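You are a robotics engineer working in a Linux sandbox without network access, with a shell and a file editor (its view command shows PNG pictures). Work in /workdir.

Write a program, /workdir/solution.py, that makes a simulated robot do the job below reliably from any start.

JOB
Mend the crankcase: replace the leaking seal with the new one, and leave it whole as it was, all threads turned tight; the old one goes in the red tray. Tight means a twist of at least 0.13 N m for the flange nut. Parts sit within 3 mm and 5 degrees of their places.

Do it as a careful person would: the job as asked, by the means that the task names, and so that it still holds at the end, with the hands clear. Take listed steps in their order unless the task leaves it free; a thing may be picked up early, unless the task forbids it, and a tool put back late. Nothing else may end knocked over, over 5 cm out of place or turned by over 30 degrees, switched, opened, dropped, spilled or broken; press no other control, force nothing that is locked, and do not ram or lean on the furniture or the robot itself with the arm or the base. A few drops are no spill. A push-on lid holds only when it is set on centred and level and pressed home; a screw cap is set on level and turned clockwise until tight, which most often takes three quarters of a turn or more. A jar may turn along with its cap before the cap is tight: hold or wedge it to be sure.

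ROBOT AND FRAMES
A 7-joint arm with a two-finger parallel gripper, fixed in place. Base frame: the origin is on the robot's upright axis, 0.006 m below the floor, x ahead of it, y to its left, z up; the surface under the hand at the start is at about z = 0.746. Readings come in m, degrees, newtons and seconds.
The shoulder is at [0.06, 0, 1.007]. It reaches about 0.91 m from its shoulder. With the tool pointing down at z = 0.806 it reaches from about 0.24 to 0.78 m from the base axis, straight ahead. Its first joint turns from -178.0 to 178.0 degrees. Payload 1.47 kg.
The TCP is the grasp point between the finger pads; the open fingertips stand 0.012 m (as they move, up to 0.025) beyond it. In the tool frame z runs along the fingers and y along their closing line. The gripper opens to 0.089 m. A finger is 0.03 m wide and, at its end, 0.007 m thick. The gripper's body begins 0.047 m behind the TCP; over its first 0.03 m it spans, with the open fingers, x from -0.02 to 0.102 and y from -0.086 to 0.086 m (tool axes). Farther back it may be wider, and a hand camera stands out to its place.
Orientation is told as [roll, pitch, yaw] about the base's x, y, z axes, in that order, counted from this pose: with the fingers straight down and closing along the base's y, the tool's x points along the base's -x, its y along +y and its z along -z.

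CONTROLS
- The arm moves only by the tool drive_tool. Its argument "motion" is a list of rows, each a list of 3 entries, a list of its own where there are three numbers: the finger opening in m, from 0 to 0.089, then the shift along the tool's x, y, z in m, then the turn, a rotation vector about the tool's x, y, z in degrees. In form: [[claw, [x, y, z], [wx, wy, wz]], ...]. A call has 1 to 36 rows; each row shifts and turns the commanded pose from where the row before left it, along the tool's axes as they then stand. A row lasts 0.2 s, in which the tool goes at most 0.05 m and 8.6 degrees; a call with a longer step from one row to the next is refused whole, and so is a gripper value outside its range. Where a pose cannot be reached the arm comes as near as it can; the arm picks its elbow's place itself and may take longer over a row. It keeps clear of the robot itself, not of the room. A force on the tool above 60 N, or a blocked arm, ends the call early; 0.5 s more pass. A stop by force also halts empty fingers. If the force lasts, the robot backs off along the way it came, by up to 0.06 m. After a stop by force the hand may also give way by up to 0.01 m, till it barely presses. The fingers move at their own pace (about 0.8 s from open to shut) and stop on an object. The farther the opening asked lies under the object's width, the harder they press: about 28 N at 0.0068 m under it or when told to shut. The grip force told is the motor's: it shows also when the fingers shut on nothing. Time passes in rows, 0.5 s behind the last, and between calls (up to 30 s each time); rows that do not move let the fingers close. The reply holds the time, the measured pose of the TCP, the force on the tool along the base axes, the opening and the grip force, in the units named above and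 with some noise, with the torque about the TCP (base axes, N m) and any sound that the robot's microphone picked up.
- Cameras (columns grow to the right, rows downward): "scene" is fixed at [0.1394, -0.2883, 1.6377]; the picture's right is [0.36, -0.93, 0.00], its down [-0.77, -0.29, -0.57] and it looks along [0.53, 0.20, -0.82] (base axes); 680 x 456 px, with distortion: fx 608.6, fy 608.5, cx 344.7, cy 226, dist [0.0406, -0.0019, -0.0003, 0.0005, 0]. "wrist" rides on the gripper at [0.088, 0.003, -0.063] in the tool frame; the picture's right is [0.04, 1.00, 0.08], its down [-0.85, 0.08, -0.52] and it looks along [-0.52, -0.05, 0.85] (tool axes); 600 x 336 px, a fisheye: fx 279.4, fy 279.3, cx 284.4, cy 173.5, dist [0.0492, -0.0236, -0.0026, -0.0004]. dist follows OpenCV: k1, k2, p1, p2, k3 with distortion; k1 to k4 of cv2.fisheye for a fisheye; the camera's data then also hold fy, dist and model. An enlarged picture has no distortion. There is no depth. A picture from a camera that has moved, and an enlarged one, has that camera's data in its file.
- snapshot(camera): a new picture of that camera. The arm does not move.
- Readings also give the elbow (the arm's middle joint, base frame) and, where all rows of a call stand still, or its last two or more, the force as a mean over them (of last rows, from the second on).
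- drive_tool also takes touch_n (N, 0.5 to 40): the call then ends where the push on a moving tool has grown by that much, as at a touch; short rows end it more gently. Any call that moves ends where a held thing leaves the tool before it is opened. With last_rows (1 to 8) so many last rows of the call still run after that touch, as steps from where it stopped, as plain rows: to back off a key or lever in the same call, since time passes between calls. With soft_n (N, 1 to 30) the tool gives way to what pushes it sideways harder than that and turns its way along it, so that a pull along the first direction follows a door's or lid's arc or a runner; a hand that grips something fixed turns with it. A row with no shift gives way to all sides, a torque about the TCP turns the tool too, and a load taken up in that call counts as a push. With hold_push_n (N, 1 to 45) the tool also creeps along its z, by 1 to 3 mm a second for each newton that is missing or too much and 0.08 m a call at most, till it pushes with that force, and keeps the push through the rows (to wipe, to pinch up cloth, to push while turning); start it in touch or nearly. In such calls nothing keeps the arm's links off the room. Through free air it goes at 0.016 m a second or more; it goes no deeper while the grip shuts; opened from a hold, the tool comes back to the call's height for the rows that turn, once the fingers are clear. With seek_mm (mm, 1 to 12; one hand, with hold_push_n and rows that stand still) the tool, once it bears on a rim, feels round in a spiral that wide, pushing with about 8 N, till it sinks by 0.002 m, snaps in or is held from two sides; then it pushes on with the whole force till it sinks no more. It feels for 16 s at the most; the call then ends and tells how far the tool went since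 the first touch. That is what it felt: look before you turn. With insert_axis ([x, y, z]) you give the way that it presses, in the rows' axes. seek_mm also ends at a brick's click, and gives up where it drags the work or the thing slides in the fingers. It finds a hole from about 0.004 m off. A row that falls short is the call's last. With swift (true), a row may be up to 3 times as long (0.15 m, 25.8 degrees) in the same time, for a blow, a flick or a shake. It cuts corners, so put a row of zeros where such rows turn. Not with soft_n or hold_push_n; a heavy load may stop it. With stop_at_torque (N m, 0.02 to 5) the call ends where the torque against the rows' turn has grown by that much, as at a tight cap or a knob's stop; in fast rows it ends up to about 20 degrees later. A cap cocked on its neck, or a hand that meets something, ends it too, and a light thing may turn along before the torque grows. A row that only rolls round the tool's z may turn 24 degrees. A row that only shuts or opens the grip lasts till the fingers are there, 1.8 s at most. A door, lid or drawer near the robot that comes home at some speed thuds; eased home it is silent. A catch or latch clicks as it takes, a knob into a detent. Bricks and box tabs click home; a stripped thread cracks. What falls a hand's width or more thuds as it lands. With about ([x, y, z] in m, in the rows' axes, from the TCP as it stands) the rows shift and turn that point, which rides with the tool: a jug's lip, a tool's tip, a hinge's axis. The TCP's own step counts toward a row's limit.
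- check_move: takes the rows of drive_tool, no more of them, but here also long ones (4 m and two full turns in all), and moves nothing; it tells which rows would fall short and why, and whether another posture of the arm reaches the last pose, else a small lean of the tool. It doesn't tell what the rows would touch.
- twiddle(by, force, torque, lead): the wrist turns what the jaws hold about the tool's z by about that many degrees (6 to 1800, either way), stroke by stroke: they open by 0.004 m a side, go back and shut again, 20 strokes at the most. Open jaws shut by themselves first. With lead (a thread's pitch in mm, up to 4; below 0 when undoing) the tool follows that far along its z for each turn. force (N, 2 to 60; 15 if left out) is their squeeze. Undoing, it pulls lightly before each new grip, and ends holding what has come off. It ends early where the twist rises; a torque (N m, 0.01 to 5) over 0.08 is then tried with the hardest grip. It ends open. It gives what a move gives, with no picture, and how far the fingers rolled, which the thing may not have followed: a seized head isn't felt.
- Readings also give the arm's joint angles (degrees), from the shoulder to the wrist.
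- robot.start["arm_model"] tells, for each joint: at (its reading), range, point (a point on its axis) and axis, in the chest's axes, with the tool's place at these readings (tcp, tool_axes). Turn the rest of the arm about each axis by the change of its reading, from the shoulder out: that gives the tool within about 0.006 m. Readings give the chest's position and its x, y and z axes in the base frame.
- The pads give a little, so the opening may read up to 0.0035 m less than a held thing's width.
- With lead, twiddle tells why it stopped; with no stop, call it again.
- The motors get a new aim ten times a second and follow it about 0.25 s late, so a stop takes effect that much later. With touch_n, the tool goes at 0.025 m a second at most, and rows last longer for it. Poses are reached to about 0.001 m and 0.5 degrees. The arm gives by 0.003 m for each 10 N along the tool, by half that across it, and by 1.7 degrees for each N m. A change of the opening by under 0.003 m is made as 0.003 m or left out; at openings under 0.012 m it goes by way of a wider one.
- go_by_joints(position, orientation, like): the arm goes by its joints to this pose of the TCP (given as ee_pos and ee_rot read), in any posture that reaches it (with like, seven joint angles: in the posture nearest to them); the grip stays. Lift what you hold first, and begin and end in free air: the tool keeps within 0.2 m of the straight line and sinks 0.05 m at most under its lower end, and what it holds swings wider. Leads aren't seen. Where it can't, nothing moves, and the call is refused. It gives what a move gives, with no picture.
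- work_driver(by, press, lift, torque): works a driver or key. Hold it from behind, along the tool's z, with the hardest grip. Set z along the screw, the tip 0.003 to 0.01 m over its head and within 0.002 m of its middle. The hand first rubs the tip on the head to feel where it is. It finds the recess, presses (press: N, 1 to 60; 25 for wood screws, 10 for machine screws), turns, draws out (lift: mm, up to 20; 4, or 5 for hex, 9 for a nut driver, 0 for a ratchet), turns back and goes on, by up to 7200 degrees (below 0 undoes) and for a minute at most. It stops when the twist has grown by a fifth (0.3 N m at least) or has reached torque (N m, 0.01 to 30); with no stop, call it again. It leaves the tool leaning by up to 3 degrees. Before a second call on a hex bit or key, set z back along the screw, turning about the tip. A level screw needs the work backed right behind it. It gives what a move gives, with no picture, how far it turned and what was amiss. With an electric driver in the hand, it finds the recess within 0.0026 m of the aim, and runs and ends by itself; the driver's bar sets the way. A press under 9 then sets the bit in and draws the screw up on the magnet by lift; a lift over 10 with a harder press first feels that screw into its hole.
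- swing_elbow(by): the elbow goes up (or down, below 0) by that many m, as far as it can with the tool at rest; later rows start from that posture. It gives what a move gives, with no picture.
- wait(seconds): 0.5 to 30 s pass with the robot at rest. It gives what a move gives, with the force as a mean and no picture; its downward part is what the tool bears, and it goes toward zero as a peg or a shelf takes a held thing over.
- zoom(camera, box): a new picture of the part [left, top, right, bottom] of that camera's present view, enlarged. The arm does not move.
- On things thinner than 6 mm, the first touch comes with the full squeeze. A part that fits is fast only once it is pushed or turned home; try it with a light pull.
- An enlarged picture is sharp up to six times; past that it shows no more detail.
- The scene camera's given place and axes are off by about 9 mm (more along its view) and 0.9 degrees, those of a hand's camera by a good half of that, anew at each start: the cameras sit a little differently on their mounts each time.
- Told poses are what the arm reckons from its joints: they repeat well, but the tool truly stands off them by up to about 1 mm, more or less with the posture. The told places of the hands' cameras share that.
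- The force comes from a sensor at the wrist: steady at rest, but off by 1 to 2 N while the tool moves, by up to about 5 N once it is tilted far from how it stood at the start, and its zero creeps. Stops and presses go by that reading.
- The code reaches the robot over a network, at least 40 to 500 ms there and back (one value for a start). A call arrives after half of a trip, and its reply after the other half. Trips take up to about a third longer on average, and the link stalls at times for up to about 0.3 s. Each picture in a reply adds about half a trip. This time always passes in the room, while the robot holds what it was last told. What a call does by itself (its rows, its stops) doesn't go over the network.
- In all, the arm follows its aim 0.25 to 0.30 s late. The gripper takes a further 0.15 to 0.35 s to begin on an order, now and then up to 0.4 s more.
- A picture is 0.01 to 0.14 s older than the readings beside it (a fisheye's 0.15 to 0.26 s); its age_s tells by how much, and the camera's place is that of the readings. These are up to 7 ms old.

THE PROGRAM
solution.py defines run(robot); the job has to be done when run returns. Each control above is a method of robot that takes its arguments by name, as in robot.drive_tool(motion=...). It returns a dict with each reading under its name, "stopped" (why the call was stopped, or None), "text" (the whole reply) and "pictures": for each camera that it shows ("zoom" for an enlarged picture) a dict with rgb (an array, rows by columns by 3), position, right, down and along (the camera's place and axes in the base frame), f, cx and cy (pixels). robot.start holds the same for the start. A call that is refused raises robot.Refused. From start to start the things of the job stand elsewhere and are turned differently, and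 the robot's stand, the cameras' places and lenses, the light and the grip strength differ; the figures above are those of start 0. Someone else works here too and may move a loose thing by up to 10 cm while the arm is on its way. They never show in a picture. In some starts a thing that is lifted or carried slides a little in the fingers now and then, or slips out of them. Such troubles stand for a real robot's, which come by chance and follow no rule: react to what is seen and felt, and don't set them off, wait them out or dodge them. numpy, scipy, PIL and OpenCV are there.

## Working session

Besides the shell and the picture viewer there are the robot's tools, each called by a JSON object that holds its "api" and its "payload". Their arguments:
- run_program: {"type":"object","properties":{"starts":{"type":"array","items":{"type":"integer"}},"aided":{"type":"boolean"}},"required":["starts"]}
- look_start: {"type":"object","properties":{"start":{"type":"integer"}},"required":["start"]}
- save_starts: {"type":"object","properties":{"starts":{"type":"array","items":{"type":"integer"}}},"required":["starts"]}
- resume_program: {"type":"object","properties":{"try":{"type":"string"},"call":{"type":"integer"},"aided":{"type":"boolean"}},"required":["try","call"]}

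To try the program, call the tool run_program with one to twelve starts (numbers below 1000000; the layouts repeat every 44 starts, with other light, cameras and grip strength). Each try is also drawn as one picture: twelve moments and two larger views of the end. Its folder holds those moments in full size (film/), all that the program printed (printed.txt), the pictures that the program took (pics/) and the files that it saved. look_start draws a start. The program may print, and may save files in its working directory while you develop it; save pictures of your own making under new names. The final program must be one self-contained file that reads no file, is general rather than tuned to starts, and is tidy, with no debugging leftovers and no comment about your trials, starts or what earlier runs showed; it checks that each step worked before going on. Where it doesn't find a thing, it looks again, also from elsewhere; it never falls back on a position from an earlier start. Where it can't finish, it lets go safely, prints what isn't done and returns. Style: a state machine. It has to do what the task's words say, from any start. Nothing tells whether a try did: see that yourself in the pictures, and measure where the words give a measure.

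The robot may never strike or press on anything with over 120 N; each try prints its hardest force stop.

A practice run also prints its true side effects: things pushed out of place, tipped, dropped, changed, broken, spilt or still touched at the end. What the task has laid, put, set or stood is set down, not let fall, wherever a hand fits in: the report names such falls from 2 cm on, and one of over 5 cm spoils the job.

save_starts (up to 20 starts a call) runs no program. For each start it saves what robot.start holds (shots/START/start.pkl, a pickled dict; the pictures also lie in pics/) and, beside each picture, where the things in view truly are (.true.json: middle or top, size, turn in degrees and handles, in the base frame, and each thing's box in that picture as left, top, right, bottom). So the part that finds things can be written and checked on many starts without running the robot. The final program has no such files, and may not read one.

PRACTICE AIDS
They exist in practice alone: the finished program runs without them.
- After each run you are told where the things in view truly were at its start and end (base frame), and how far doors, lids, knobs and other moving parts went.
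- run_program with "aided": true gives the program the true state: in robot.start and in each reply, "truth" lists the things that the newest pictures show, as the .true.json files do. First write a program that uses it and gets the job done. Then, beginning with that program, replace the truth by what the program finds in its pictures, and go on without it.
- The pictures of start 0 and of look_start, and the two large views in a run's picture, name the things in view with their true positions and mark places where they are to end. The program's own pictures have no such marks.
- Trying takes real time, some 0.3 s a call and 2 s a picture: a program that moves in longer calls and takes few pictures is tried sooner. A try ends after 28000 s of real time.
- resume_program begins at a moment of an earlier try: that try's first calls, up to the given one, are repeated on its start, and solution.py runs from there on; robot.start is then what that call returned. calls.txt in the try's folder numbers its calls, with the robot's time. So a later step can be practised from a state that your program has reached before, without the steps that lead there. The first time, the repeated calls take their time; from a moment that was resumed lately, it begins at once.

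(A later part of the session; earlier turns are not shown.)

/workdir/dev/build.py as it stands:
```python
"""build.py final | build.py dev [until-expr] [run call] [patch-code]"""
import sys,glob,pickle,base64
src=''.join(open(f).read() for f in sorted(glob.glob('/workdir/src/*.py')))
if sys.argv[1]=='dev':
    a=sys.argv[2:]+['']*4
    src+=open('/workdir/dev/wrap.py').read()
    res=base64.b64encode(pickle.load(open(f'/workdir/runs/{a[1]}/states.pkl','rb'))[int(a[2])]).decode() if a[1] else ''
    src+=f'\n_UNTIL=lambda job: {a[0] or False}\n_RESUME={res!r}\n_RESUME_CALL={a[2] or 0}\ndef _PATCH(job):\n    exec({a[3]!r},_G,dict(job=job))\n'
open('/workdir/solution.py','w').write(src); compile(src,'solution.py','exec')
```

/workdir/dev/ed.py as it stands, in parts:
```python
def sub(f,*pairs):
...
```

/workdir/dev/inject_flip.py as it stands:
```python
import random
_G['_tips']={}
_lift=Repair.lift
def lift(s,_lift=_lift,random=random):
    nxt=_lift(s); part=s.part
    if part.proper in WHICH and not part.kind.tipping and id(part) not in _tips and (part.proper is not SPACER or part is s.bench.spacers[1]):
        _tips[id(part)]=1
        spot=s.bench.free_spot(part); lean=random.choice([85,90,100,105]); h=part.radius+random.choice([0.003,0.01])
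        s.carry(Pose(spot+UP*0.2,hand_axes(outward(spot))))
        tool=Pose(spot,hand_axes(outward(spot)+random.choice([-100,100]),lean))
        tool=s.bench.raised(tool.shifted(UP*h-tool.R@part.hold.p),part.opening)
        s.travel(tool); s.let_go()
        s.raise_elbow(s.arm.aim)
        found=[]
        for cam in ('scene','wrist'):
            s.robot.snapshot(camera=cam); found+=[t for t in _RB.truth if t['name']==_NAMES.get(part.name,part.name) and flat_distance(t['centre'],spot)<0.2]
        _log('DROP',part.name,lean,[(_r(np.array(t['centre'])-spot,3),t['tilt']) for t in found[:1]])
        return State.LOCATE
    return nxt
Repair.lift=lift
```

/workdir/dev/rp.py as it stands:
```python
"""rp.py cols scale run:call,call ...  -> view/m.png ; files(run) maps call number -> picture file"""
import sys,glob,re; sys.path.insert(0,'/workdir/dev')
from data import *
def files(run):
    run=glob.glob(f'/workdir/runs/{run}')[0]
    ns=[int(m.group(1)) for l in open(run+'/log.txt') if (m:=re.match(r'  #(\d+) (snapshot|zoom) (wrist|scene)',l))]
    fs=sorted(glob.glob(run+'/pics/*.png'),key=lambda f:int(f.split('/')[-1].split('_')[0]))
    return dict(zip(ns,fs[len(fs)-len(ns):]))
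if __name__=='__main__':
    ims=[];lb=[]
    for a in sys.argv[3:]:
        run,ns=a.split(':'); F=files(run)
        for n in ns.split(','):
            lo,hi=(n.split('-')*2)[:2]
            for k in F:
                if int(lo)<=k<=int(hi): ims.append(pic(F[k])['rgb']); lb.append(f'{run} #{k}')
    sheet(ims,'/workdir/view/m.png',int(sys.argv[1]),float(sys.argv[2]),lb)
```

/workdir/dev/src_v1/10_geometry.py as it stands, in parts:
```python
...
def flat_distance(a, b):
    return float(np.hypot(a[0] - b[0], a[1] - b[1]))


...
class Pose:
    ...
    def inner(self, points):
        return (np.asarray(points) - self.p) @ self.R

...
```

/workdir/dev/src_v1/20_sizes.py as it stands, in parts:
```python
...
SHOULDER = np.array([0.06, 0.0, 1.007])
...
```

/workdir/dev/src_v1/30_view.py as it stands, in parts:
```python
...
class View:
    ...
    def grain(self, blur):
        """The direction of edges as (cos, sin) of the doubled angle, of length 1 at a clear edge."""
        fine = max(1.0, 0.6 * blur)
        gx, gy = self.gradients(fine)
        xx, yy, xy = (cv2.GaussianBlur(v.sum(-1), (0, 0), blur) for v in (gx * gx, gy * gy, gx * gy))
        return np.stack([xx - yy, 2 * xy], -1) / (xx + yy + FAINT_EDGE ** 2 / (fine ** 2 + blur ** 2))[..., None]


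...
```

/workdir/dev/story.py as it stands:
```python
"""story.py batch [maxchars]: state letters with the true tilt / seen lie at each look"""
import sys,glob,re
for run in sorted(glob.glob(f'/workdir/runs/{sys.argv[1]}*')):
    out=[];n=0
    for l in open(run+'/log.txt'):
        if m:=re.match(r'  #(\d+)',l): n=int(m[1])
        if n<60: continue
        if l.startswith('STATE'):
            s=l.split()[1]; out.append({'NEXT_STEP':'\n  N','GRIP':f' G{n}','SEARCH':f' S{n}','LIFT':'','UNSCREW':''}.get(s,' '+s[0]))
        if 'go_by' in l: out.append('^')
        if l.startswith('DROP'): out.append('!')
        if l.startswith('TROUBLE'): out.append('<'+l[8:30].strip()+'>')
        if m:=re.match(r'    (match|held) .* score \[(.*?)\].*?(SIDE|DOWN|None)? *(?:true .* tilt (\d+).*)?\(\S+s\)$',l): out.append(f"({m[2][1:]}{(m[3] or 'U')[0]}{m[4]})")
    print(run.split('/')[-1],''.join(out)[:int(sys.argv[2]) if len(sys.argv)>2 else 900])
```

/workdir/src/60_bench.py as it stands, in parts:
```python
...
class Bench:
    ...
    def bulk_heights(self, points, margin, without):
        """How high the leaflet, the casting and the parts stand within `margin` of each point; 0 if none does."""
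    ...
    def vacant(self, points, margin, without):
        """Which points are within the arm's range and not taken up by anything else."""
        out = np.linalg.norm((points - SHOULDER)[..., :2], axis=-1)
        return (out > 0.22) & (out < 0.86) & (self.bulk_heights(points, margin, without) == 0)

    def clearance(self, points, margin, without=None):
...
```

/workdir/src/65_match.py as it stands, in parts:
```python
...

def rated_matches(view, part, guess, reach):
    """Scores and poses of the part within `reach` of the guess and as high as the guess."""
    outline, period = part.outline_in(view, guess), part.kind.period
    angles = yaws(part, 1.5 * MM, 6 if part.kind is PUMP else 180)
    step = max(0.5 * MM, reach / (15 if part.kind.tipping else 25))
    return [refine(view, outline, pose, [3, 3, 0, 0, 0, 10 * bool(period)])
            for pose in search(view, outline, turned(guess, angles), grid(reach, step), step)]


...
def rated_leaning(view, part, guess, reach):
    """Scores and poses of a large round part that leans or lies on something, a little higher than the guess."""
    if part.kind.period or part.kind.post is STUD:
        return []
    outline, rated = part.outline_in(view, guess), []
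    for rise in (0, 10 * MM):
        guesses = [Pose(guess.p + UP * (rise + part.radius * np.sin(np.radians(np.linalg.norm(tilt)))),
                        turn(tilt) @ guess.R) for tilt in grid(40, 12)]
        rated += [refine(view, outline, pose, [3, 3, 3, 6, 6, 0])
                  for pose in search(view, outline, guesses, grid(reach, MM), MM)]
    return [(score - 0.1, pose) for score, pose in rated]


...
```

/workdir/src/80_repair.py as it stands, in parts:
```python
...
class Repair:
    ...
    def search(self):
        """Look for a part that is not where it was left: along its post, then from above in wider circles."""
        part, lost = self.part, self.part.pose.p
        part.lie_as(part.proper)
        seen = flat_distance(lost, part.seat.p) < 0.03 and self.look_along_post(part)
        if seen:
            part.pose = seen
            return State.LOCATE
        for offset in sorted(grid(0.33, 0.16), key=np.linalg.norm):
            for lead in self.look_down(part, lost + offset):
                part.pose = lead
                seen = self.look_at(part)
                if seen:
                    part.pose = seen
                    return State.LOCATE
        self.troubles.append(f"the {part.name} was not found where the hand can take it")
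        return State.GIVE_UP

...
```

```bash
cd /workdir && grep -h -E "^DROP|^MEM" runs/036_*/log.txt; for s in 150 155; do echo == $s; awk '/^DROP leaking/{f=1} f' runs/036_start$s/log.txt | cut -c1-190 | head -14; done; cat dev/slips.py
```

```text
DROP splash shield PARK at 112 to ([-42.0, 73.0, 62.0], 'tilt', 38, [30.0, 94.0])
MEM 214
DROP splash shield PARK at 172 to None
MEM 215
DROP splash shield PARK at 81 to ([-173.0, -97.0, 11.0], 'tilt', 0, [-1.0, 23.0])
DROP leaking seal DISCARD at 18 to ([1.0, 5.0, 136.0], 'tilt', 37, [114.0, 157.0])
MEM 215
DROP splash shield PARK at 44 to ([-103.0, -73.0, 37.0], 'tilt', 88, [-1.0, 76.0])
MEM 213
DROP splash shield PARK at 66 to ([-301.0, -165.0, 12.0], 'tilt', 0, [0.0, 25.0])
DROP leaking seal DISCARD at 96 to ([43.0, 53.0, 74.0], 'tilt', 162, [59.0, 90.0])
MEM 212
DROP splash shield PARK at 73 to ([-447.0, 695.0, -728.0], 'tilt', 180, [-740.0, -716.0])
MEM 212
DROP splash shield PARK at 45 to ([-245.0, -128.0, 28.0], 'tilt', 90, [-1.0, 57.0])
DROP leaking seal DISCARD at 126 to ([135.0, -197.0, 21.0], 'tilt', 95, [-0.0, 42.0])
MEM 213
DROP splash shield PARK at 45 to ([-169.0, -103.0, 11.0], 'tilt', 180, [-1.0, 23.0])
DROP leaking seal DISCARD at 15 to ([4.0, 3.0, 131.0], 'tilt', 37, [110.0, 153.0])
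MEM 216
== 150
DROP leaking seal DISCARD at 18 to ([1.0, 5.0, 136.0], 'tilt', 37, [114.0, 157.0])
TROUBLE injected drop
STATE RECOVER leaking seal DISCARD call 243 t 855.1 real 678
  #244 t857 drive 2  [654.1, 16.6, 1033.6] [-0.1, -0.2, -179.4] F [0.5, -0.5, 0.0] T 0.0 w 50.7 0.0 j [5.0, -2.0, 2.0]  
  #245 t858 drive 3  [654.1, 16.6, 1033.6] [-0.1, -0.2, -179.4] F [0.5, -0.6, -0.2] T 0.0 w 50.7 0.0 j [5.0, -2.0, 2.0]  
STATE LOCATE leaking seal DISCARD call 245 t 857.9 real 679
  #246 t864 drive 23  [654.7, 17.2, 832.5] [0.0, 0.0, -112.1] F [0.3, -0.5, 0.0] T 0.01 w 50.7 0.1 j [13.0, -9.0, -61.0]  
  #247 zoom wrist
    match leaking seal score [0.12] guess [653.9, 16.1, 746.2] -> None  true [641.0, -14.0] foot 0.848 tilt 37 yaw -70.0 (50.5s)
STATE SEARCH leaking seal DISCARD call 247 t 863.7 real 733
  #248 t884 drive 23  [592.8, 15.0, 930.2] [0.0, 20.3, -178.6] F [0.5, -0.4, -0.4] T 0.02 w 88.8 0.0 j [7.0, -1.0, 1.0]  
  #249 zoom wrist
    anywhere leaking seal [(0.54, [748.0, -12.0, 746.0]), (0.52, [570.0, 60.0, 746.0])] true [641.0, -14.0] foot 0.848 tilt 37 yaw -70.0 (2.0s)
  #250 t889 drive 17  [747.8, -10.8, 832.7] [0.0, 0.0, 165.1] F [0.5, -0.2, -0.1] T 0.0 w 51.9 0.1 j [3.0, -2.0, 15.0]  
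== 155
DROP leaking seal DISCARD at 15 to ([4.0, 3.0, 131.0], 'tilt', 37, [110.0, 153.0])
TROUBLE injected drop
STATE RECOVER leaking seal DISCARD call 300 t 1044.5 real 1034
  #301 t1046 drive 2  [633.4, -87.1, 1046.4] [0.0, -0.1, 167.9] F [0.3, 0.4, -0.6] T 0.01 w 49.6 0.0 j [-23.0, 9.0, -2.0]  
  #302 t1047 drive 3  [633.4, -87.2, 1046.4] [0.0, -0.1, 167.9] F [0.2, 0.4, -0.7] T 0.02 w 49.6 0.1 j [-23.0, 9.0, -2.0]  
STATE LOCATE leaking seal DISCARD call 302 t 1047.3 real 1035
  #303 t1053 drive 23  [632.8, -87.3, 852.7] [0.2, -0.1, -122.8] F [0.2, 0.1, -0.2] T 0.01 w 49.6 0.1 j [-13.0, 8.0, -71.0]  
  #304 zoom wrist
    match leaking seal score [0.15] guess [632.8, -87.7, 758.6] -> None  true [620.0, -111.0] foot 0.857 tilt 37 yaw -86.0 (36.3s)
STATE SEARCH leaking seal DISCARD call 304 t 1053.0 real 1076
  #305 t1072 drive 23  [572.6, -83.8, 932.6] [-0.2, 19.8, 171.5] F [0.7, 0.5, -0.2] T -0.02 w 88.7 0.1 j [-20.0, 1.0, -2.0]  
  #306 zoom wrist
    anywhere leaking seal [(0.49, [563.0, -25.0, 759.0]), (0.48, [718.0, -125.0, 759.0])] true [620.0, -111.0] foot 0.857 tilt 37 yaw -86.0 (2.7s)
  #307 t1082 drive 36  [563.2, -25.2, 858.9] [-0.1, 0.1, -44.7] F [0.0, 0.2, -0.3] T 0.01 w 50.8 0.0 j [-13.0, 4.0, -141.0]  
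import glob,re,sys
n=0
for d in sorted(glob.glob('/workdir/runs/02[3-9]_*')+glob.glob('/workdir/runs/03*')):
    try: L=open(d+'/log.txt').read().splitlines()
    except: continue
    st=''; n+=1
    for i,l in enumerate(L):
        if l.startswith('STATE'): st=l; si=i
        if 'left the tool' in l and not st.startswith('STATE GRIP'):
            prev=[x for x in L[:i] if re.match(r'  #\d+ t',x)][-1]
            f=lambda x:(re.search(r't(\d+)',x).group(1),re.search(r'\[[-\d., ]+\]',x).group(0))
            print(d[14:],st[6:].split(' call')[0],f(prev),f(l),l.split()[3],'thud' if 'thud' in l else '')
print(n)
```

```bash
cd /workdir && python3 dev/slips.py | cut -c1-150; for s in 151 154 155; do echo == $s; awk '/^DROP splash/{f=1} f' runs/036_start$s/log.txt | grep -E "STATE|match|TROUBLE|DROP" | grep -v "None" | sed -E 's/guess \[[^]]*\]//; s/ t [0-9.]+ real.*//; s/splash //' | cut -c1-150 | head -24; done
```

```text
023_start44 FIT nut FIT ('1268', '[389.6, -149.8, 785.2]') ('1269', '[388.7, -149.6, 873.6]') 36 
023_start47 PARK nut PARK ('685', '[416.8, -121.4, 784.0]') ('687', '[417.2, -121.4, 773.8]') 16 
023_start47 FIT splash shield FIT ('962', '[370.9, 125.8, 779.2]') ('966', '[556.8, -49.1, 915.9]') 23 
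023_start55 FIT new seal FIT ('806', '[586.6, 101.6, 914.7]') ('810', '[587.0, 102.6, 880.9]') 29 
024_start44 PRESS new seal FIT ('828', '[618.9, -191.1, 856.9]') ('829', '[610.6, -190.7, 899.8]') 6 
025_start60 PARK spacer PARK ('650', '[589.8, 21.1, 862.5]') ('654', '[411.0, 217.6, 905.8]') 21 thud
025_start60 FIT pump FIT ('883', '[518.4, -180.8, 851.6]') ('884', '[519.1, -181.3, 855.5]') 23 
025_start66 FIT new seal FIT ('849', '[547.7, -288.7, 924.0]') ('851', '[547.7, -290.0, 909.2]') 31 
025_start67 LIFT new seal FIT ('797', '[676.1, -244.2, 776.0]') ('798', '[676.0, -244.2, 787.6]') 3 
025_start69 FIT new seal FIT ('976', '[553.4, -79.1, 916.7]') ('978', '[553.4, -78.6, 902.7]') 30 
026_start75 LIFT leaking seal DISCARD ('808', '[641.6, -204.3, 852.0]') ('812', '[641.3, -203.8, 920.8]') 14 
028_start76 LOCATE nut PARK ('312', '[478.2, 86.6, 921.5]') ('319', '[512.9, 85.1, 813.4]') 9 
028_start76 RECOVER nut PARK ('328', '[513.1, 84.9, 812.9]') ('330', '[512.9, 84.3, 812.8]') 2 
028_start79 LOCATE nut PARK ('604', '[562.8, 9.5, 835.0]') ('607', '[561.8, 8.7, 823.8]') 5 
028_start79 LOCATE nut PARK ('609', '[561.8, 8.6, 823.8]') ('610', '[561.7, 8.8, 824.3]') 5 
029_start100 PARK spacer PARK ('702', '[408.8, -311.0, 832.4]') ('703', '[328.2, -212.9, 818.3]') 12 
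029_start100 FIT new seal FIT ('942', '[540.9, -173.7, 899.8]') ('947', '[541.6, -173.9, 887.9]') 36 
029_start103 PARK nut PARK ('297', '[446.5, -119.6, 788.6]') ('300', '[446.4, -119.8, 777.1]') 16 
029_start103 LIFT pump PARK ('786', '[574.7, -169.1, 916.9]') ('789', '[575.2, -169.5, 960.7]') 14 
029_start103 FIT spacer FIT ('1062', '[410.8, -17.3, 780.5]') ('1063', '[411.3, -16.9, 881.9]') 16 
029_start74 LIFT new seal FIT ('819', '[333.1, 205.0, 771.5]') ('820', '[333.1, 205.6, 783.0]') 3 
029_start82 FIT new seal FIT ('772', '[525.3, -242.7, 920.8]') ('775', '[524.6, -241.1, 914.8]') 36 
029_start93 LIFT leaking seal DISCARD ('787', '[650.2, -29.8, 840.4]') ('789', '[649.6, -29.3, 875.1]') 14 
029_start93 FIT spacer FIT ('981', '[426.3, -125.0, 777.0]') ('984', '[560.3, -111.9, 879.4]') 16 thud
029_start94 FIT nut FIT ('1544', '[469.2, -83.1, 770.1]') ('1547', '[494.1, -203.2, 869.5]') 21 
029_start97 PARK nut PARK ('268', '[463.4, -216.4, 834.9]') ('273', '[428.7, -37.5, 780.7]') 26 
030_start104 PARK spacer PARK ('742', '[588.4, 21.3, 862.1]') ('746', '[419.7, -11.3, 821.9]') 21 thud
030_start112 PARK spacer PARK ('780', '[576.4, 199.0, 870.0]') ('783', '[422.7, 115.9, 877.7]') 22 thud
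030_start112 DISCARD leaking seal DISCARD ('961', '[656.1, 435.9, 785.7]') ('965', '[656.4, 436.5, 765.3]') 16 
033_start115 FIT new seal FIT ('1133', '[369.5, -470.0, 902.4]') ('1138', '[368.8, -469.4, 890.4]') 36 
033_start115 FIT pump FIT ('1249', '[71.5, -510.1, 853.9]') ('1251', '[72.1, -510.4, 980.1]') 23 
033_start120 FIT new seal FIT ('1067', '[608.7, 104.1, 891.2]') ('1070', '[608.8, 104.0, 866.3]') 23 
033_start121 PARK nut PARK ('371', '[450.1, -100.7, 946.3]') ('376', '[450.0, -116.8, 915.4]') 36 thud
033_start123 PARK nut PARK ('293', '[455.9, 79.1, 935.1]') ('299', '[464.0, 58.8, 894.9]') 36 thud
033_start123 PARK splash shield PARK ('850', '[608.0, 104.4, 908.8]') ('855', '[371.0, 196.3, 830.3]') 28 thud
035_start138 LIFT leaking seal DISCARD ('887', '[621.5, -136.5, 830.1]') ('891', '[621.3, -137.0, 895.3]') 14 
035_start139 LIFT leaking seal DISCARD ('909', '[459.7, -435.1, 847.1]') ('911', '[460.3, -435.2, 883.2]') 14 
035_start145 DISCARD leaking seal DISCARD ('935', '[634.7, -232.9, 794.6]') ('940', '[635.5, -232.8, 774.8]') 16 
100
== 151
DROP shield PARK at 44 to ([-103.0, -73.0, 37.0], 'tilt', 88, [-1.0, 76.0])
TROUBLE injected drop
STATE RECOVER shield PARK call 216
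STATE LOCATE shield PARK call 218
STATE SEARCH shield PARK call 220
    match shield score [0.69]  -> ([284.3, -431.0, 750.0], -138.0, 0) SIDE true [280.0, -431.0] foot 0.749 tilt 88 yaw -50.0 (42.5s)
    match shield score [0.48]  -> ([529.2, -211.4, 750.0], 169.7, 0) SIDE true [280.0, -431.0] foot 0.749 tilt 88 yaw -50.0 (39.0s)
    match shield score [0.55]  -> ([9.5, -263.4, 750.0], 55.5, 0) SIDE true [280.0, -431.0] foot 0.749 tilt 88 yaw -50.0 (27.4s)
    match shield score [0.81]  -> ([13.7, -277.4, 769.1], 58.7, 52)  true [280.0, -431.0] foot 0.749 tilt 88 yaw -50.0 (32.8s)
STATE LOCATE shield PARK call 259
STATE SEARCH shield PARK call 262
    match shield score [0.54]  -> ([10.1, -261.8, 750.0], 55.5, 0) SIDE true [280.0, -431.0] foot 0.749 tilt 88 yaw -50.0 (25.7s)
    match shield score [0.81]  -> ([10.1, -273.3, 769.5], 59.1, 51)  true [280.0, -431.0] foot 0.749 tilt 88 yaw -50.0 (29.5s)
STATE LOCATE shield PARK call 266
STATE SEARCH shield PARK call 269
    match shield score [0.54]  -> ([7.3, -259.0, 750.0], 55.5, 0) SIDE true [280.0, -431.0] foot 0.749 tilt 88 yaw -50.0 (16.2s)
    match shield score [0.81]  -> ([10.7, -273.9, 769.7], 58.9, 52)  true [280.0, -431.0] foot 0.749 tilt 88 yaw -50.0 (23.6s)
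STATE LOCATE shield PARK call 273
STATE SEARCH shield PARK call 276
    match shield score [0.44]  -> ([20.7, -248.7, 750.0], 94.2, 0) SIDE true [280.0, -431.0] foot 0.749 tilt 88 yaw -50.0 (14.2s)
    match shield score [0.66]  -> ([284.9, -431.8, 750.0], -138.1, 0) SIDE true [280.0, -431.0] foot 0.749 tilt 88 yaw -50.0 (24.0s)
    match shield score [0.44]  -> ([-218.3, -131.5, 750.0], -88.8, 0) SIDE true [280.0, -431.0] foot 0.749 tilt 88 yaw -50.0 (12.4s)
TROUBLE the arm did not get there (out of reach)
STATE RECOVER shield PARK call 317
== 154
DROP shield PARK at 45 to ([-245.0, -128.0, 28.0], 'tilt', 90, [-1.0, 57.0])
TROUBLE injected drop
STATE RECOVER shield PARK call 213
STATE LOCATE shield PARK call 215
STATE SEARCH shield PARK call 217
    match shield score [0.78]  -> ([279.8, -355.2, 750.1], 4.4, 0) SIDE true [280.0, -355.0] foot 0.749 tilt 90 yaw -86.0 (23.2s)
    match shield score [0.63]  -> ([279.1, -354.3, 750.1], -176.2, 0) SIDE true [280.0, -355.0] foot 0.749 tilt 90 yaw -86.0 (51.2s)
STATE LOCATE shield PARK call 223
    match shield score [0.78]  -> ([279.5, -354.3, 750.1], -174.3, 0) SIDE true [280.0, -355.0] foot 0.749 tilt 90 yaw -86.0 (27.1s)
STATE GRIP shield PARK call 226
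    match shield score [0.69]  -> ([279.5, -354.6, 750.1], -174.1, 0) true [280.0, -355.0] foot 0.749 tilt 90 yaw -85.0 (3.4s)
STATE LIFT shield PARK call 230
STATE PARK shield PARK call 231
STATE LOCATE shield PARK call 236
    match shield score [0.86]  -> ([302.1, -310.8, 750.7], -134.2, 0)  true [303.0, -311.0] foot 0.75 tilt 0 yaw -133.0 (33.5s)
STATE LOCATE shield PARK call 238
    match shield score [0.95]  -> ([302.4, -310.4, 750.1], -134.2, 0)  true [303.0, -311.0] foot 0.75 tilt 0 yaw -133.0 (1.0s)
STATE NEXT_STEP shield PARK call 240
STATE LOCATE leaking seal DISCARD call 240
    match leaking seal score [0.87]  -> ([549.0, -288.1, 826.1], -13.5, 0) true [548.0, -289.0] foot 0.826 tilt 0 yaw -104.0 (0.5s)
STATE GRIP leaking seal DISCARD call 242
    match leaking seal score [0.8]  -> ([548.7, -288.0, 826.1], -13.5, 0) true [548.0, -289.0] foot 0.826 tilt 0 yaw -104.0 (0.5s)
STATE LIFT leaking seal DISCARD call 246
STATE DISCARD leaking seal DISCARD call 247
== 155
DROP shield PARK at 45 to ([-169.0, -103.0, 11.0], 'tilt', 180, [-1.0, 23.0])
TROUBLE injected drop
STATE RECOVER shield PARK call 219
STATE LOCATE shield PARK call 221
STATE SEARCH shield PARK call 223
    match shield score [0.94]  -> ([442.2, -208.8, 746.8], 0.0, 0) DOWN true [442.0, -209.0] foot 0.746 tilt 180 yaw -41.0 (19.8s)
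STATE LOCATE shield PARK call 227
    match shield score [0.83]  -> ([442.8, -209.3, 746.8], 0.0, 0) DOWN true [442.0, -209.0] foot 0.746 tilt 180 yaw -41.0 (25.0s)
STATE GRIP shield PARK call 229
    match shield score [0.55]  -> ([442.0, -208.7, 746.8], -30.0, 0) true [442.0, -209.0] foot 0.746 tilt 180 yaw -41.0 (0.4s)
STATE LIFT shield PARK call 233
STATE PARK shield PARK call 234
STATE LOCATE shield PARK call 244
    match shield score [0.93]  -> ([355.8, -186.7, 746.8], 106.0, 0) DOWN true [356.0, -188.0] foot 0.746 tilt 180 yaw -93.0 (26.4s)
STATE GRIP shield PARK call 247
    match shield score [0.53]  -> ([356.0, -186.9, 746.8], 106.0, 0) true [356.0, -188.0] foot 0.746 tilt 180 yaw -93.0 (0.5s)
STATE LIFT shield PARK call 254
STATE PARK shield PARK call 255
STATE LOCATE shield PARK call 260
STATE SEARCH shield PARK call 262
    match shield score [0.87]  -> ([409.9, -211.3, 746.8], 74.0, 0) SIDE true [411.0, -211.0] foot 0.735 tilt 90 yaw 164.0 (19.3s)
    match shield score [0.8]  -> ([410.7, -211.4, 746.8], 73.7, 0) SIDE true [411.0, -211.0] foot 0.735 tilt 90 yaw 164.0 (20.6s)
STATE LOCATE shield PARK call 266
    match shield score [0.81]  -> ([410.7, -211.2, 746.8], 73.7, 0) SIDE true [411.0, -211.0] foot 0.735 tilt 90 yaw 164.0 (22.9s)
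```

```bash
cd /workdir && awk '/^DROP splash/{f=1} f' runs/036_start151/log.txt | grep -B1 -E "match" | grep -E "zoom|match" | sed -E 's/true.*//; s/splash //' | paste - - 2>/dev/null | cut -c1-140 | head -8; grep -n -B3 "13.7, -277.4" runs/036_start151/log.txt | cut -c1-150; python3 dev/rp.py 4 0.5 036_start151:222,224,256,259
```

```text
  #220 zoom wrist	    match shield score [0.22] guess [332.2, -438.9, 762.4] -> None  
    match shield score [0.69] guess [294.0, -425.0, 750.0] -> ([284.3, -431.0, 750.0], -138.0, 0) SIDE 	  #226 zoom wrist
    match shield score [0.53] guess [284.3, -431.0, 750.0] -> None  	    match shield score [0.41] guess [423.0, -554.0, 762.4] -> None  
    match shield score [0.22] guess [171.0, -209.0, 750.0] -> None  	    match shield score [0.48] guess [540.0, -212.0, 750.0] -> ([529.2, 
  #243 zoom wrist	    match shield score [0.35] guess [529.2, -211.4, 750.0] -> None  
    match shield score [0.3] guess [465.0, -329.0, 762.4] -> None  	    match shield score [0.55] guess [24.0, -266.0, 750.0] -> ([9.5, -263
  #259 zoom wrist	    match shield score [0.81] guess [9.5, -263.4, 750.0] -> ([13.7, -277.4, 769.1], 58.7, 52)  
  #262 zoom wrist	    match shield score [0.4] guess [13.7, -277.4, 750.0] -> None  
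379-    match splash shield score [0.55] guess [24.0, -266.0, 750.0] -> ([9.5, -263.4, 750.0], 55.5, 0) SIDE true [280.0, -431.0] foot 0.749 tilt 88 y
380-  #258 t1033 drive 35  [10.6, -262.5, 850.5] [0.0, -12.1, 55.5] F [-0.6, -0.1, 0.1] T 0.01 w 72.0 0.1 j [-4.0, 3.0, 19.0]  
381-  #259 zoom wrist
382:    match splash shield score [0.81] guess [9.5, -263.4, 750.0] -> ([13.7, -277.4, 769.1], 58.7, 52)  true [280.0, -431.0] foot 0.749 tilt 88 yaw 
--
384-  #260 t1052 drive 36  [21.1, -268.1, 848.3] [-0.1, 0.0, -121.6] F [-0.3, -0.2, 0.3] T 0.02 w 72.0 0.2 j [-15.0, -11.0, -148.0]  
385-  #261 t1054 drive 3  [21.1, -268.0, 848.3] [-0.1, 0.0, -121.6] F [-0.3, -0.1, 0.2] T 0.03 w 72.0 0.1 j [-15.0, -11.0, -148.0]  
386-  #262 zoom wrist
387:    match splash shield score [0.4] guess [13.7, -277.4, 750.0] -> None  true [280.0, -431.0] foot 0.749 tilt 88 yaw -50.0 (48.7s)
```

View /workdir/view/m.png

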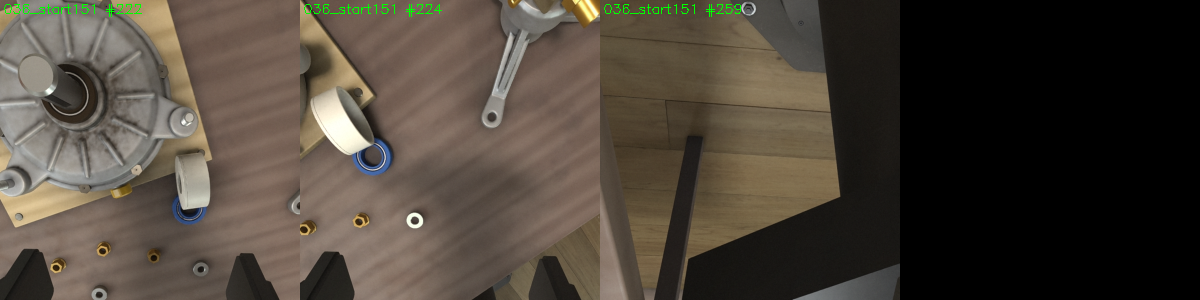

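```bash
cd /workdir && python3 - <<'E'
import sys; sys.path.insert(0,'dev')
from ed import sub
sub('65_match.py','''    return [(score - 0.1, pose) for score, pose in rated]
''','''    return [(score - 0.1, pose) for score, pose in rated if faces(pose, view.pose.p)]
''','''def rated_matches(view''','''def faces(pose, eye):
    """Whether a ring at that pose is seen open enough to be told from a straight grain."""
    ray = pose.inner(eye)
    return ray[2] > 0.45 * np.linalg.norm(ray)


def rated_matches(view''')
sub('60_bench.py','''        """Which points are within the arm's range and not taken up by anything else."""
        out = np.linalg.norm((points - SHOULDER)[..., :2], axis=-1)
        return (out > 0.22) & (out < 0.86) & (self.bulk_heights(points, margin, without) == 0)
''','''        """Which points are on the bench's side, within the arm's range, and not taken up by anything else."""
        ahead, out = (points - SHOULDER) @ self.case.R[:, 0], np.linalg.norm((points - SHOULDER)[..., :2], axis=-1)
        return (ahead > 0.17) & (out > 0.22) & (out < 0.86) & (self.bulk_heights(points, margin, without) == 0)
''')
sub('80_repair.py','flat_distance(lost, part.seat.p) < 0.03 and','flat_distance(lost, part.seat.p) < 0.05 and')
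E
cd dev && python3 build.py final && timeout 570 python3 t_lying.py near
```

```text
t83 314 leaki true 155 score 0.68 ('D', 153, [1, 1, 1]) 13s
t83 316 leaki true 155 score 0.54 None 13s
t85 312 leaki true 161 score 0.61 ('D', 161, [0, 0, 1]) 13s
t85 314 leaki true 161 score 0.56 ('D', 162, [-1, 0, 0]) 13s
137 249 leaki true 44 score 0.84 ('U', 43, [0, -3, 1]) 9s
137 253 leaki true 44 score 0.72 ('U', 44, [1, -1, -1]) 13s
137 257 leaki true 44 score 0.29 None 13s
137 261 leaki true 44 score 0.71 ('U', 42, [1, -2, -1]) 13s
137 289 new s true 27 score 0.88 ('U', 26, [0, -3, 1]) 9s
137 293 new s true 27 score 0.79 ('U', 27, [3, -3, 3]) 9s
137 297 new s true 27 score 0.83 ('U', 27, [1, 0, 2]) 8s
137 301 new s true 27 score 0.87 ('U', 26, [-1, -1, 2]) 8s
138 278 leaki true 146 score 0.53 None 13s
138 282 leaki true 146 score 0.69 ('D', 147, [1, -2, 0]) 13s
138 286 leaki true 146 score 0.69 ('D', 147, [1, -1, 0]) 13s
138 290 leaki true 146 score 0.44 None 13s
139 241 splas true 180 score 0.89 ('D', 180, [0, 0, 1]) 6s
139 245 splas true 180 score 0.93 ('D', 180, [0, 0, 1]) 6s
139 249 splas true 180 score 0.88 ('D', 180, [1, 0, 1]) 6s
139 253 splas true 180 score 0.86 ('D', 180, [0, 1, 1]) 6s
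142 236 splas true 90 score 0.80 ('S', 90, [0, -1, 1]) 6s
142 240 splas true 90 score 0.51 None 15s
142 244 splas true 90 score 0.68 ('S', 90, [1, 0, 1]) 15s
142 248 splas true 90 score 0.73 ('S', 90, [0, 0, 1]) 14s
142 271 leaki true 180 score 0.65 ('D', 180, [0, -1, 0]) 13s
142 275 leaki true 180 score 0.61 ('D', 180, [2, -1, 0]) 12s
142 279 leaki true 180 score 0.58 ('D', 180, [1, 0, 0]) 12s
142 283 leaki true 180 score 0.65 ('D', 180, [0, 0, 0]) 12s
143 223 splas true 55 score 0.29 None 14s
143 227 splas true 55 score 0.23 None 14s
143 231 splas true 55 score 0.21 None 15s
143 235 splas true 55 score 0.38 None 14s
143 258 leaki true 28 score 0.79 ('U', 27, [-1, -2, 1]) 9s
143 262 leaki true 28 score 0.88 ('U', 27, [1, -1, 1]) 9s
143 266 leaki true 28 score 0.70 ('U', 32, [0, -1, 1]) 13s
143 270 leaki true 28 score 0.25 None 12s
146 266 splas true 180 score 0.91 ('D', 180, [0, 0, -1]) 6s
146 270 splas true 180 score 0.94 ('D', 180, [0, 0, -1]) 6s
146 274 splas true 180 score 0.89 ('D', 180, [0, 1, -1]) 6s
146 278 splas true 180 score 0.94 ('D', 180, [0, 1, -1]) 6s
146 348 new s true 8 score 0.81 ('U', 0, [1, 1, -3]) 0s
146 352 new s true 8 score 0.80 ('U', 0, [-3, 2, -3]) 0s
146 356 new s true 8 score 0.86 ('U', 8, [0, 2, 0]) 8s
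146 360 new s true 8 score 0.86 ('U', 8, [-2, 1, 1]) 9s
106 230 splas true 168 score 0.65 ('D', 168, [0, 0, 0]) 14s
113 271 splas true 164 score 0.71 ('D', 169, [-1, -1, 0]) 14s
```

```bash
cd /workdir && python3 dev/build.py dev "len(job.troubles)>5 or (job.goal is State.FIT and job.part.proper is SHIELD)" "" "" "_G['WHICH']=(SPACER,NEW_SEAL)
$(cat dev/inject_flip.py)"
```

```text
(no output)
```

{"api": "run_program", "payload": {"starts": [148,149,150,151], "aided": true}}

```text
start 148: the program ran to its end; ended at 1035 s after 304 calls; force stops 0; side effects: none; picture: runs/037_start148/film.png
truly, at the start (base frame, m): splash shield middle [0.617, 0.104, 0.809], turned -79.0 degrees; three-legged pump middle [0.638, 0.108, 0.854], turned -79.0 degrees; steel spacer middle [0.702, 0.121, 0.817], turned -79.0 degrees; steel spacer middle [0.56, 0.169, 0.817], turned -79.0 degrees; steel spacer middle [0.589, 0.021, 0.817], turned -79.0 degrees; new seal middle [0.471, 0.053, 0.738], turned -115.0 degrees; flange nut middle [0.702, 0.121, 0.826], turned -79.0 degrees; flange nut middle [0.56, 0.169, 0.826], turned -79.0 degrees; flange nut middle [0.589, 0.021, 0.826], turned -79.0 degrees; red tray top [0.653, 0.321, 0.736], turned -100.0 degrees
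truly, at the end (base frame, m): splash shield middle [0.367, 0.168, 0.743], turned -77.0 degrees; three-legged pump middle [0.547, -0.171, 0.782], turned -75.0 degrees; steel spacer middle [0.402, 0.095, 0.735], turned -75.0 degrees; steel spacer middle [0.458, 0.145, 0.735], turned -112.0 degrees; steel spacer middle [0.399, 0.023, 0.735], turned -74.0 degrees; new seal middle [0.617, 0.104, 0.811], turned -63.0 degrees; flange nut middle [0.461, 0.124, 0.737], turned -159.0 degrees; flange nut middle [0.444, 0.187, 0.737], turned -173.0 degrees; flange nut middle [0.447, -0.019, 0.737], turned -155.0 degrees; leaking seal middle [0.655, 0.322, 0.742], turned -120.0 degrees; red tray top [0.653, 0.321, 0.736], turned -100.0 degrees; red tray middle [0.653, 0.321, 0.743], turned -100.0 degrees; peg board middle [0.465, 0.342, 0.738], turned -65.0 degrees; leaflet middle [0.84, 0.429, 0.862], turned -75.0 degrees
trouble 258 LIFT it found no way there; nothing moved
Trying again: it found no way there; nothing moved.
trouble 272 GRIP the part slipped out of the fingers
Trying again: the part slipped out of the fingers.

start 149: the program ran to its end; ended at 1469 s after 393 calls; force stops 0; side effects: sc seal on the floor; sc spacer1 was dropped, not set down; picture: runs/037_start149/film.png
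truly, at the start (base frame, m): splash shield middle [0.647, -0.179, 0.824], turned -94.0 degrees; three-legged pump middle [0.67, -0.181, 0.871], turned -94.0 degrees; steel spacer middle [0.737, -0.185, 0.832], turned -94.0 degrees; steel spacer middle [0.607, -0.098, 0.832], turned -94.0 degrees; steel spacer middle [0.597, -0.254, 0.832], turned -94.0 degrees; new seal middle [0.464, -0.228, 0.75], turned 142.0 degrees; flange nut middle [0.737, -0.185, 0.842], turned -94.0 degrees; flange nut middle [0.607, -0.098, 0.842], turned -94.0 degrees; flange nut middle [0.597, -0.254, 0.842], turned -94.0 degrees; red tray top [0.748, 0.089, 0.747], turned -110.0 degrees
truly, at the end (base frame, m): splash shield middle [0.394, 0.055, 0.755], turned -90.0 degrees; three-legged pump middle [0.515, -0.457, 0.796], turned -101.0 degrees; steel spacer middle [0.413, -0.074, 0.747], turned -90.0 degrees; steel spacer middle [0.42, -0.024, 0.747], turned 156.0 degrees; steel spacer middle [0.385, -0.212, 0.747], turned -88.0 degrees; flange nut middle [0.464, -0.111, 0.748], turned 112.0 degrees; flange nut middle [0.477, -0.05, 0.748], turned 111.0 degrees; flange nut middle [0.422, -0.16, 0.748], turned 126.0 degrees; leaking seal middle [0.747, 0.09, 0.754], turned -135.0 degrees; red tray top [0.748, 0.089, 0.747], turned -110.0 degrees; peg board middle [0.593, 0.083, 0.75], turned -99.0 degrees
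trouble 331 SEARCH the arm did not get there (out of reach)
Trying again: the arm did not get there (out of reach).
trouble 336 SEARCH the arm did not get there (out of reach)
Trying again: the arm did not get there (out of reach).
trouble 390 SEARCH the new seal was not found where the hand can take it
Stopped: the new seal was not found where the hand can take it. Not done: fit the new seal, fit the splash shield, fit the pump, fit the spacer, fit the spacer, fit the spacer, fit the nut, fit the nut, fit the nut.

start 150: the program ran to its end; ended at 1080 s after 337 calls; force stops 0; side effects: none; picture: runs/037_start150/film.png
truly, at the start (base frame, m): splash shield middle [0.641, -0.019, 0.813], turned -82.0 degrees; three-legged pump middle [0.663, -0.016, 0.859], turned -82.0 degrees; steel spacer middle [0.729, -0.006, 0.822], turned -82.0 degrees; steel spacer middle [0.586, 0.052, 0.822], turned -82.0 degrees; steel spacer middle [0.607, -0.102, 0.822], turned -82.0 degrees; new seal middle [0.764, -0.225, 0.74], turned 148.0 degrees; flange nut middle [0.729, -0.006, 0.831], turned -82.0 degrees; flange nut middle [0.586, 0.052, 0.831], turned -82.0 degrees; flange nut middle [0.607, -0.102, 0.831], turned -82.0 degrees; red tray top [0.681, 0.276, 0.737], turned -64.0 degrees; peg board middle [0.495, 0.217, 0.74], turned -76.0 degrees
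truly, at the end (base frame, m):

start 151: the program ran to its end; ended at 1150 s after 349 calls; force stops 0; side effects: none; picture: runs/037_start151/film.png
truly, at the start (base frame, m): splash shield middle [0.406, -0.434, 0.832], turned -127.0 degrees; three-legged pump middle [0.424, -0.448, 0.879], turned -127.0 degrees; steel spacer middle [0.479, -0.489, 0.84], turned -127.0 degrees; steel spacer middle [0.417, -0.343, 0.84], turned -127.0 degrees; steel spacer middle [0.322, -0.47, 0.84], turned -127.0 degrees; new seal middle [0.258, -0.404, 0.757], turned -25.0 degrees; flange nut middle [0.479, -0.489, 0.849], turned -127.0 degrees; flange nut middle [0.417, -0.343, 0.849], turned -127.0 degrees; flange nut middle [0.322, -0.47, 0.849], turned -127.0 degrees; red tray top [0.613, -0.27, 0.754], turned -121.0 degrees
truly, at the end (base frame, m): splash shield middle [0.254, -0.244, 0.762], turned -135.0 degrees; three-legged pump middle [0.164, -0.584, 0.803], turned -120.0 degrees; steel spacer middle [0.39, -0.197, 0.754], turned -120.0 degrees; steel spacer middle [0.182, -0.334, 0.754], turned 166.0 degrees; steel spacer middle [0.145, -0.389, 0.754], turned -120.0 degrees; new seal middle [0.406, -0.434, 0.833], turned -171.0 degrees; flange nut middle [0.315, -0.299, 0.755], turned -137.0 degrees; flange nut middle [0.258, -0.326, 0.755], turned -149.0 degrees; leaking seal middle [0.613, -0.268, 0.761], turned -135.0 degrees; red tray top [0.613, -0.27, 0.754], turned -121.0 degrees; red tray middle [0.613, -0.27, 0.761], turned -121.0 degrees; peg board middle [0.512, -0.153, 0.757], turned -101.0 degrees; leaflet middle [0.745, -0.417, 0.875], turned -131.0 degrees
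trouble 281 GRIP the part slipped out of the fingers
Trying again: the part slipped out of the fingers.
trouble 288 GRIP the part slipped out of the fingers
Trying again: the part slipped out of the fingers.
```

```bash
cd /workdir && grep -h -E "^DROP|^MEM" runs/037_*/log.txt; python3 dev/story.py 037 2500 | grep -E "^037|!"
```

```text
DROP spacer 85 [([0.015, -0.062, 0.003], 0)]
MEM 212
DROP spacer 85 [([-0.016, -0.066, 0.003], 0)]
DROP new seal 90 [([0.034, -0.037, 0.019], 90)]
MEM 217
DROP spacer 85 [([0.002, -0.066, 0.003], 0)]
DROP new seal 90 []
MEM 212
DROP spacer 85 [([-0.013, -0.02, 0.004], 180)]
DROP new seal 100 [([0.053, 0.061, 0.007], 180)]
MEM 211
037_start148  P(.84U0) L(.92U0)
  N L(.82U0) G158(.74U0)^! L(.17N0) S175(.91U180) L(.91U180)
037_start149  P(.91U0) L(.94U0)
  N L(.91U0) G158(.78U0)^! L(.37N180) S175(.91U180) L(.91U180)
  N L(.96U0) L(.96U0) G246(.93U0)^! L(.19N90) S263(.75S90)(.85S90) L^(.85S90) G272(.81U90) P(.92U24) L(.06NNone) S284^(.51UNone)^(.22NNone)(.4NNone)(.38NNone)(.41NNone)(.53UNone)<the arm did not get th> R L(.27NNone) S335<the arm did not get th> R L(.24NNone) S340(.39NNone)(.48UNone)(.23NNone)(.55UNone)(.21NNone)(.51UNone)(.27NNone)^(.13NNone)<the new seal was not f> G W
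037_start150  P(.84U1) L(.95U0)
  N L(.88U0) G170(.72U0)^! L(.1N0) S187(.64S90)(.55U90) L(.65S90) G193(.81U90) P(.76U90) L(.78S90) G207(.82U90) P(.81U156) L(.97UNone) L(.95UNone)
  N L(.95UNone) G283(.93UNone)^! L(.08NNone) S300(.96UNone) L(.96UNone) G306(.93UNone) F(.9UNone) L(.84UNone) P L(.9UNone)
037_start151  P(.8U1) L(.93U0)
  N L(.82U0) G164(.74U0)^! L(.17N180) S181(.91U180) L(.9U180)
  N L(.95U0) L(.96U0) G253(.9U0)^! L(.02N180) S272(.8D180) L(.78D180) G278<the part slipped out o> R L(.78D180) G285<the part slipped out o> R L(.78DNone) G292(.51U180) P(.51U90) L^(.78S90) L(.89S90) G309(.77U90) P(.87U24) L(.68U0) L(.96U0) L(.96U0) G325(.87U0) F(.9U0) L(.85U0) P L(.9U0)
```

```bash
cd /workdir && cat dev/lg.sh && dev/lg.sh 037_start149 272 285 | cut -c1-200; dev/lg.sh 037_start151 313 321 | cut -c1-200; python3 dev/rp.py 4 0.5 037_start149:279,284 037_start151:316,321
```

```text
#!/bin/bash
# lg.sh run [from-call] [to-call] : compact log
awk -v a=${2:-0} -v b=${3:-99999} '/^  #/{n=substr($1,2)+0} n>=a&&n<=b' /workdir/runs/$1/log.txt | grep -v 'zoom wrist' | sed -E 's/stopped in row/row/; s/: the (force on the tool changed|torque)[^H]*//; s/ j \[[^]]*\]//; s/drive //; s/, /,/g; s/ real [0-9]+//; s/ \([0-9.]+s\)//; s/ +$//; s/  +/ /g' | cut -c1-190
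 match new seal score [0.85] guess [350.8,-275.1,743.6] -> ([350.8,-275.0,743.6],33.5,0) SIDE true [349.0,-276.0] foot 0.741 tilt 90 yaw 125.0
STATE GRIP new seal FIT call 272 t 926.7
 #273 t933 3 [350.4,-275.6,831.8] [-0.1,-12.0,-146.5] F [0.2,0.0,0.1] T -0.01 w 52.8 0.0
 #274 t936 10 {'touch': 7} [350.2,-275.3,782.9] [-0.1,-12.0,-146.5] F [0.2,-0.2,0.1] T -0.02 w 52.8 0.0
 #275 t938 2 [350.2,-275.4,783.2] [-0.1,-12.0,-146.5] F [0.2,-0.7,0.7] T -0.02 w 38.4 3.7
 match new seal score [0.81] guess [350.8,-275.0,743.6] -> ([350.6,-274.9,743.6],32.9,0) true [349.0,-276.0] foot 0.741 tilt 90 yaw 125.0
STATE LIFT new seal FIT call 276 t 937.5
 #277 t940 3 [350.7,-275.1,794.7] [-0.1,-12.0,-146.5] F [0.0,-0.2,-0.6] T -0.02 w 38.4 3.7
STATE PARK new seal FIT call 277 t 940.0
 #278 t946 24 [283.4,-258.0,787.6] [0.3,53.9,-149.0] F [1.0,-0.2,-0.2] T 0.05 w 38.4 3.6
 held new seal score [0.92] d ([0.0,-0.1,-0.41],[-0.7,0.9,-1.6]) [314.2,-239.4,772.5] true [299.0,-249.0] foot 0.763 tilt 24 yaw 126.0
 #280 t950 16 {'touch': 3.5} [283.3,-258.5,769.3] [0.3,53.9,-148.9] F [1.2,-0.4,0.3] T 0.13 w 38.4 3.8 STOP row 12
 #281 t952 2 [283.3,-258.5,769.4] [0.3,53.9,-149.0] F [1.1,-0.6,-0.1] T 0.11 w 52.0 0.1 HEARD thud
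 #282 t954 5 [282.7,-258.1,832.8] [0.3,53.9,-149.0] F [1.0,-0.7,-0.2] T 0.1 w 52.5 0.1 HEARD thud,thud
STATE LOCATE new seal FIT call 282 t 953.5
 #283 t958 16 [314.4,-239.5,812.5] [-0.1,0.1,-150.3] F [0.2,-0.3,0.1] T -0.01 w 52.5 0.2
 match new seal score [0.06] guess [314.7,-239.7,743.6] -> None
STATE SEARCH new seal FIT call 284 t 957.8
 #285 t977 22 [272.6,-204.6,930.7] [0.0,19.8,137.0] F [-0.6,-0.3,0.2] T 0.01 w 88.8 0.2
 match new seal score [0.77] guess [486.8,5.2,749.8] -> ([487.6,4.9,749.8],-2.3,0) true [485.0,6.0] foot 0.74 tilt 90 yaw -90.0
STATE LIFT new seal FIT call 313 t 1060.8
 #314 t1063 3 [486.0,5.5,801.8] [-0.1,-12.1,178.9] F [-0.2,0.0,0.1] T 0.02 w 38.0 1.4
STATE PARK new seal FIT call 314 t 1063.2
 #315 t1069 24 [453.8,7.0,793.9] [0.2,53.7,-178.8] F [-1.4,-0.2,-0.2] T 0.04 w 38.0 2.0
 held new seal score [0.87] d ([-0.0,-0.19,-0.18],[-0.1,-0.8,-0.4]) [490.9,6.8,778.5] true [472.0,7.0] foot 0.766 tilt 24 yaw -131.0
 #317 t1073 16 {'touch': 3.5} [453.4,6.8,776.1] [0.1,53.7,-178.9] F [-1.6,-0.4,0.5] T 0.08 w 38.0 1.3 STOP row 12
 #318 t1075 2 [453.4,6.8,776.1] [0.1,53.7,-178.9] F [-1.4,-0.3,-0.1] T 0.06 w 52.8 0.2
 #319 t1076 5 [453.7,6.7,839.4] [0.1,53.7,-178.9] F [-1.3,-0.4,-0.3] T 0.07 w 52.8 0.0
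STATE LOCATE new seal FIT call 319 t 1076.4
 #320 t1081 16 [490.7,7.3,819.0] [0.0,0.1,178.5] F [-0.3,-0.3,0.3] T 0.03 w 52.8 0.0
 match new seal score [0.68] guess [491.1,6.8,749.8] -> ([479.2,5.9,760.9],-1.7,4) true [468.0,7.0] foot 0.75 tilt 0 yaw -133.0
STATE LOCATE new seal FIT call 321 t 1080.7
```

View /workdir/view/m.png

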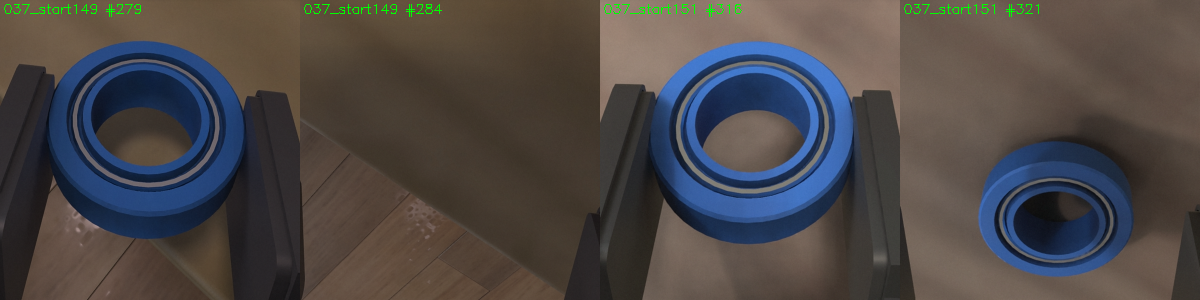

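```bash
cd /workdir/dev && cat t_bare.py off.py | head -70
```

```text
import sys,time,resource; sys.path.insert(0,'/workdir/dev')
from live import *
ims=[]
for run in sys.argv[1:]:
    F=files(run); c0=int(re.search(r'STATE SURVEY.*call (\d+)',open(f'/workdir/runs/{run}/log.txt').read()).group(1))
    cs=[k for k in F if k>c0][:3]; j=job(run,cs[-1]); O=j.bench; B=Bench(O.case,O.scale); B.tray,B.tray_size,B.leaflet,B.new_seal.pose=O.tray,O.tray_size,O.leaflet,O.new_seal.pose
    vs=[vw(run,c,j) for c in cs]; B.bare=spot_bare_table(vs,B.case)
    X=PLAN+UP*B.table; W=[v.shows(X)[...,None] for v in vs]
    im=(sum(sample(v.rgb,v.project(X))*1.5*w for v,w in zip(vs,W))/np.maximum(1,sum(W))).clip(0,255).astype(np.uint8)
    im[~B.bare]//=2; im[B.bare^ndimage.binary_erosion(B.bare)]=(255,255,0)
    t=time.time()
    for P in B.parts[:8]+[B.new_seal]:
        P.pose=upright(B.free_spot(P)); cv2.circle(im,tuple(int(a) for a in plan_cell(P.pose.p)[::-1]),int(P.radius/CELL),(255,0,0),2)
    for r in (0.39,0.67): cv2.circle(im,tuple(int(a) for a in plan_cell(np.zeros(3))[::-1]),int(r/CELL),(0,255,0),1)
    ims.append(im[::-1,::-1].copy())
print(time.time()-t,resource.getrusage(0).ru_maxrss//1024)
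sheet(ims,'/workdir/view/m.png',3 if len(ims)<=9 else 4,0.8 if len(ims)<=9 else 0.65,sys.argv[1:])
import sys,glob; sys.path.insert(0,'/workdir/dev')
from data import *
for _f in sorted(glob.glob('/workdir/src/*.py')): exec(compile(open(_f).read(),_f,'exec'))
def toolpose(e): return Pose(e['p'],Rotation.from_euler('xyz',e['rot'],degrees=True).as_matrix()@FINGERS_DOWN)
def draw(v,items,k=1,crop=None):
    im=cv2.resize(v.rgb,None,fx=k,fy=k,interpolation=cv2.INTER_CUBIC)
    im=np.clip(im*(110/max(40,im.mean())),0,255).astype(np.uint8)
    for o,p in items:
        X=p.outer(o.points); m=o.exposed(p.inner(v.pose.p))&v.shows(X)
        for u in (v.project(X[m])+0.5)*k-0.5: cv2.circle(im,tuple(int(round(a*8)) for a in u),8,(0,255,0),-1,cv2.LINE_AA,3)
    if crop:
        c=(v.project(items[0][1].outer(items[0][0].points)).mean(0)*k); im=cv2.getRectSubPix(im,(crop,crop),(float(round(c[0])),float(round(c[1]))))
    return im
FALLEN_NUTS=FALLEN[NUT]
```

```bash
cd /workdir/dev && python3 t_bare.py 037_start149 036_start149 037_start148 037_start151 036_start152 036_start154
```

```text
2.6322991847991943 199
```

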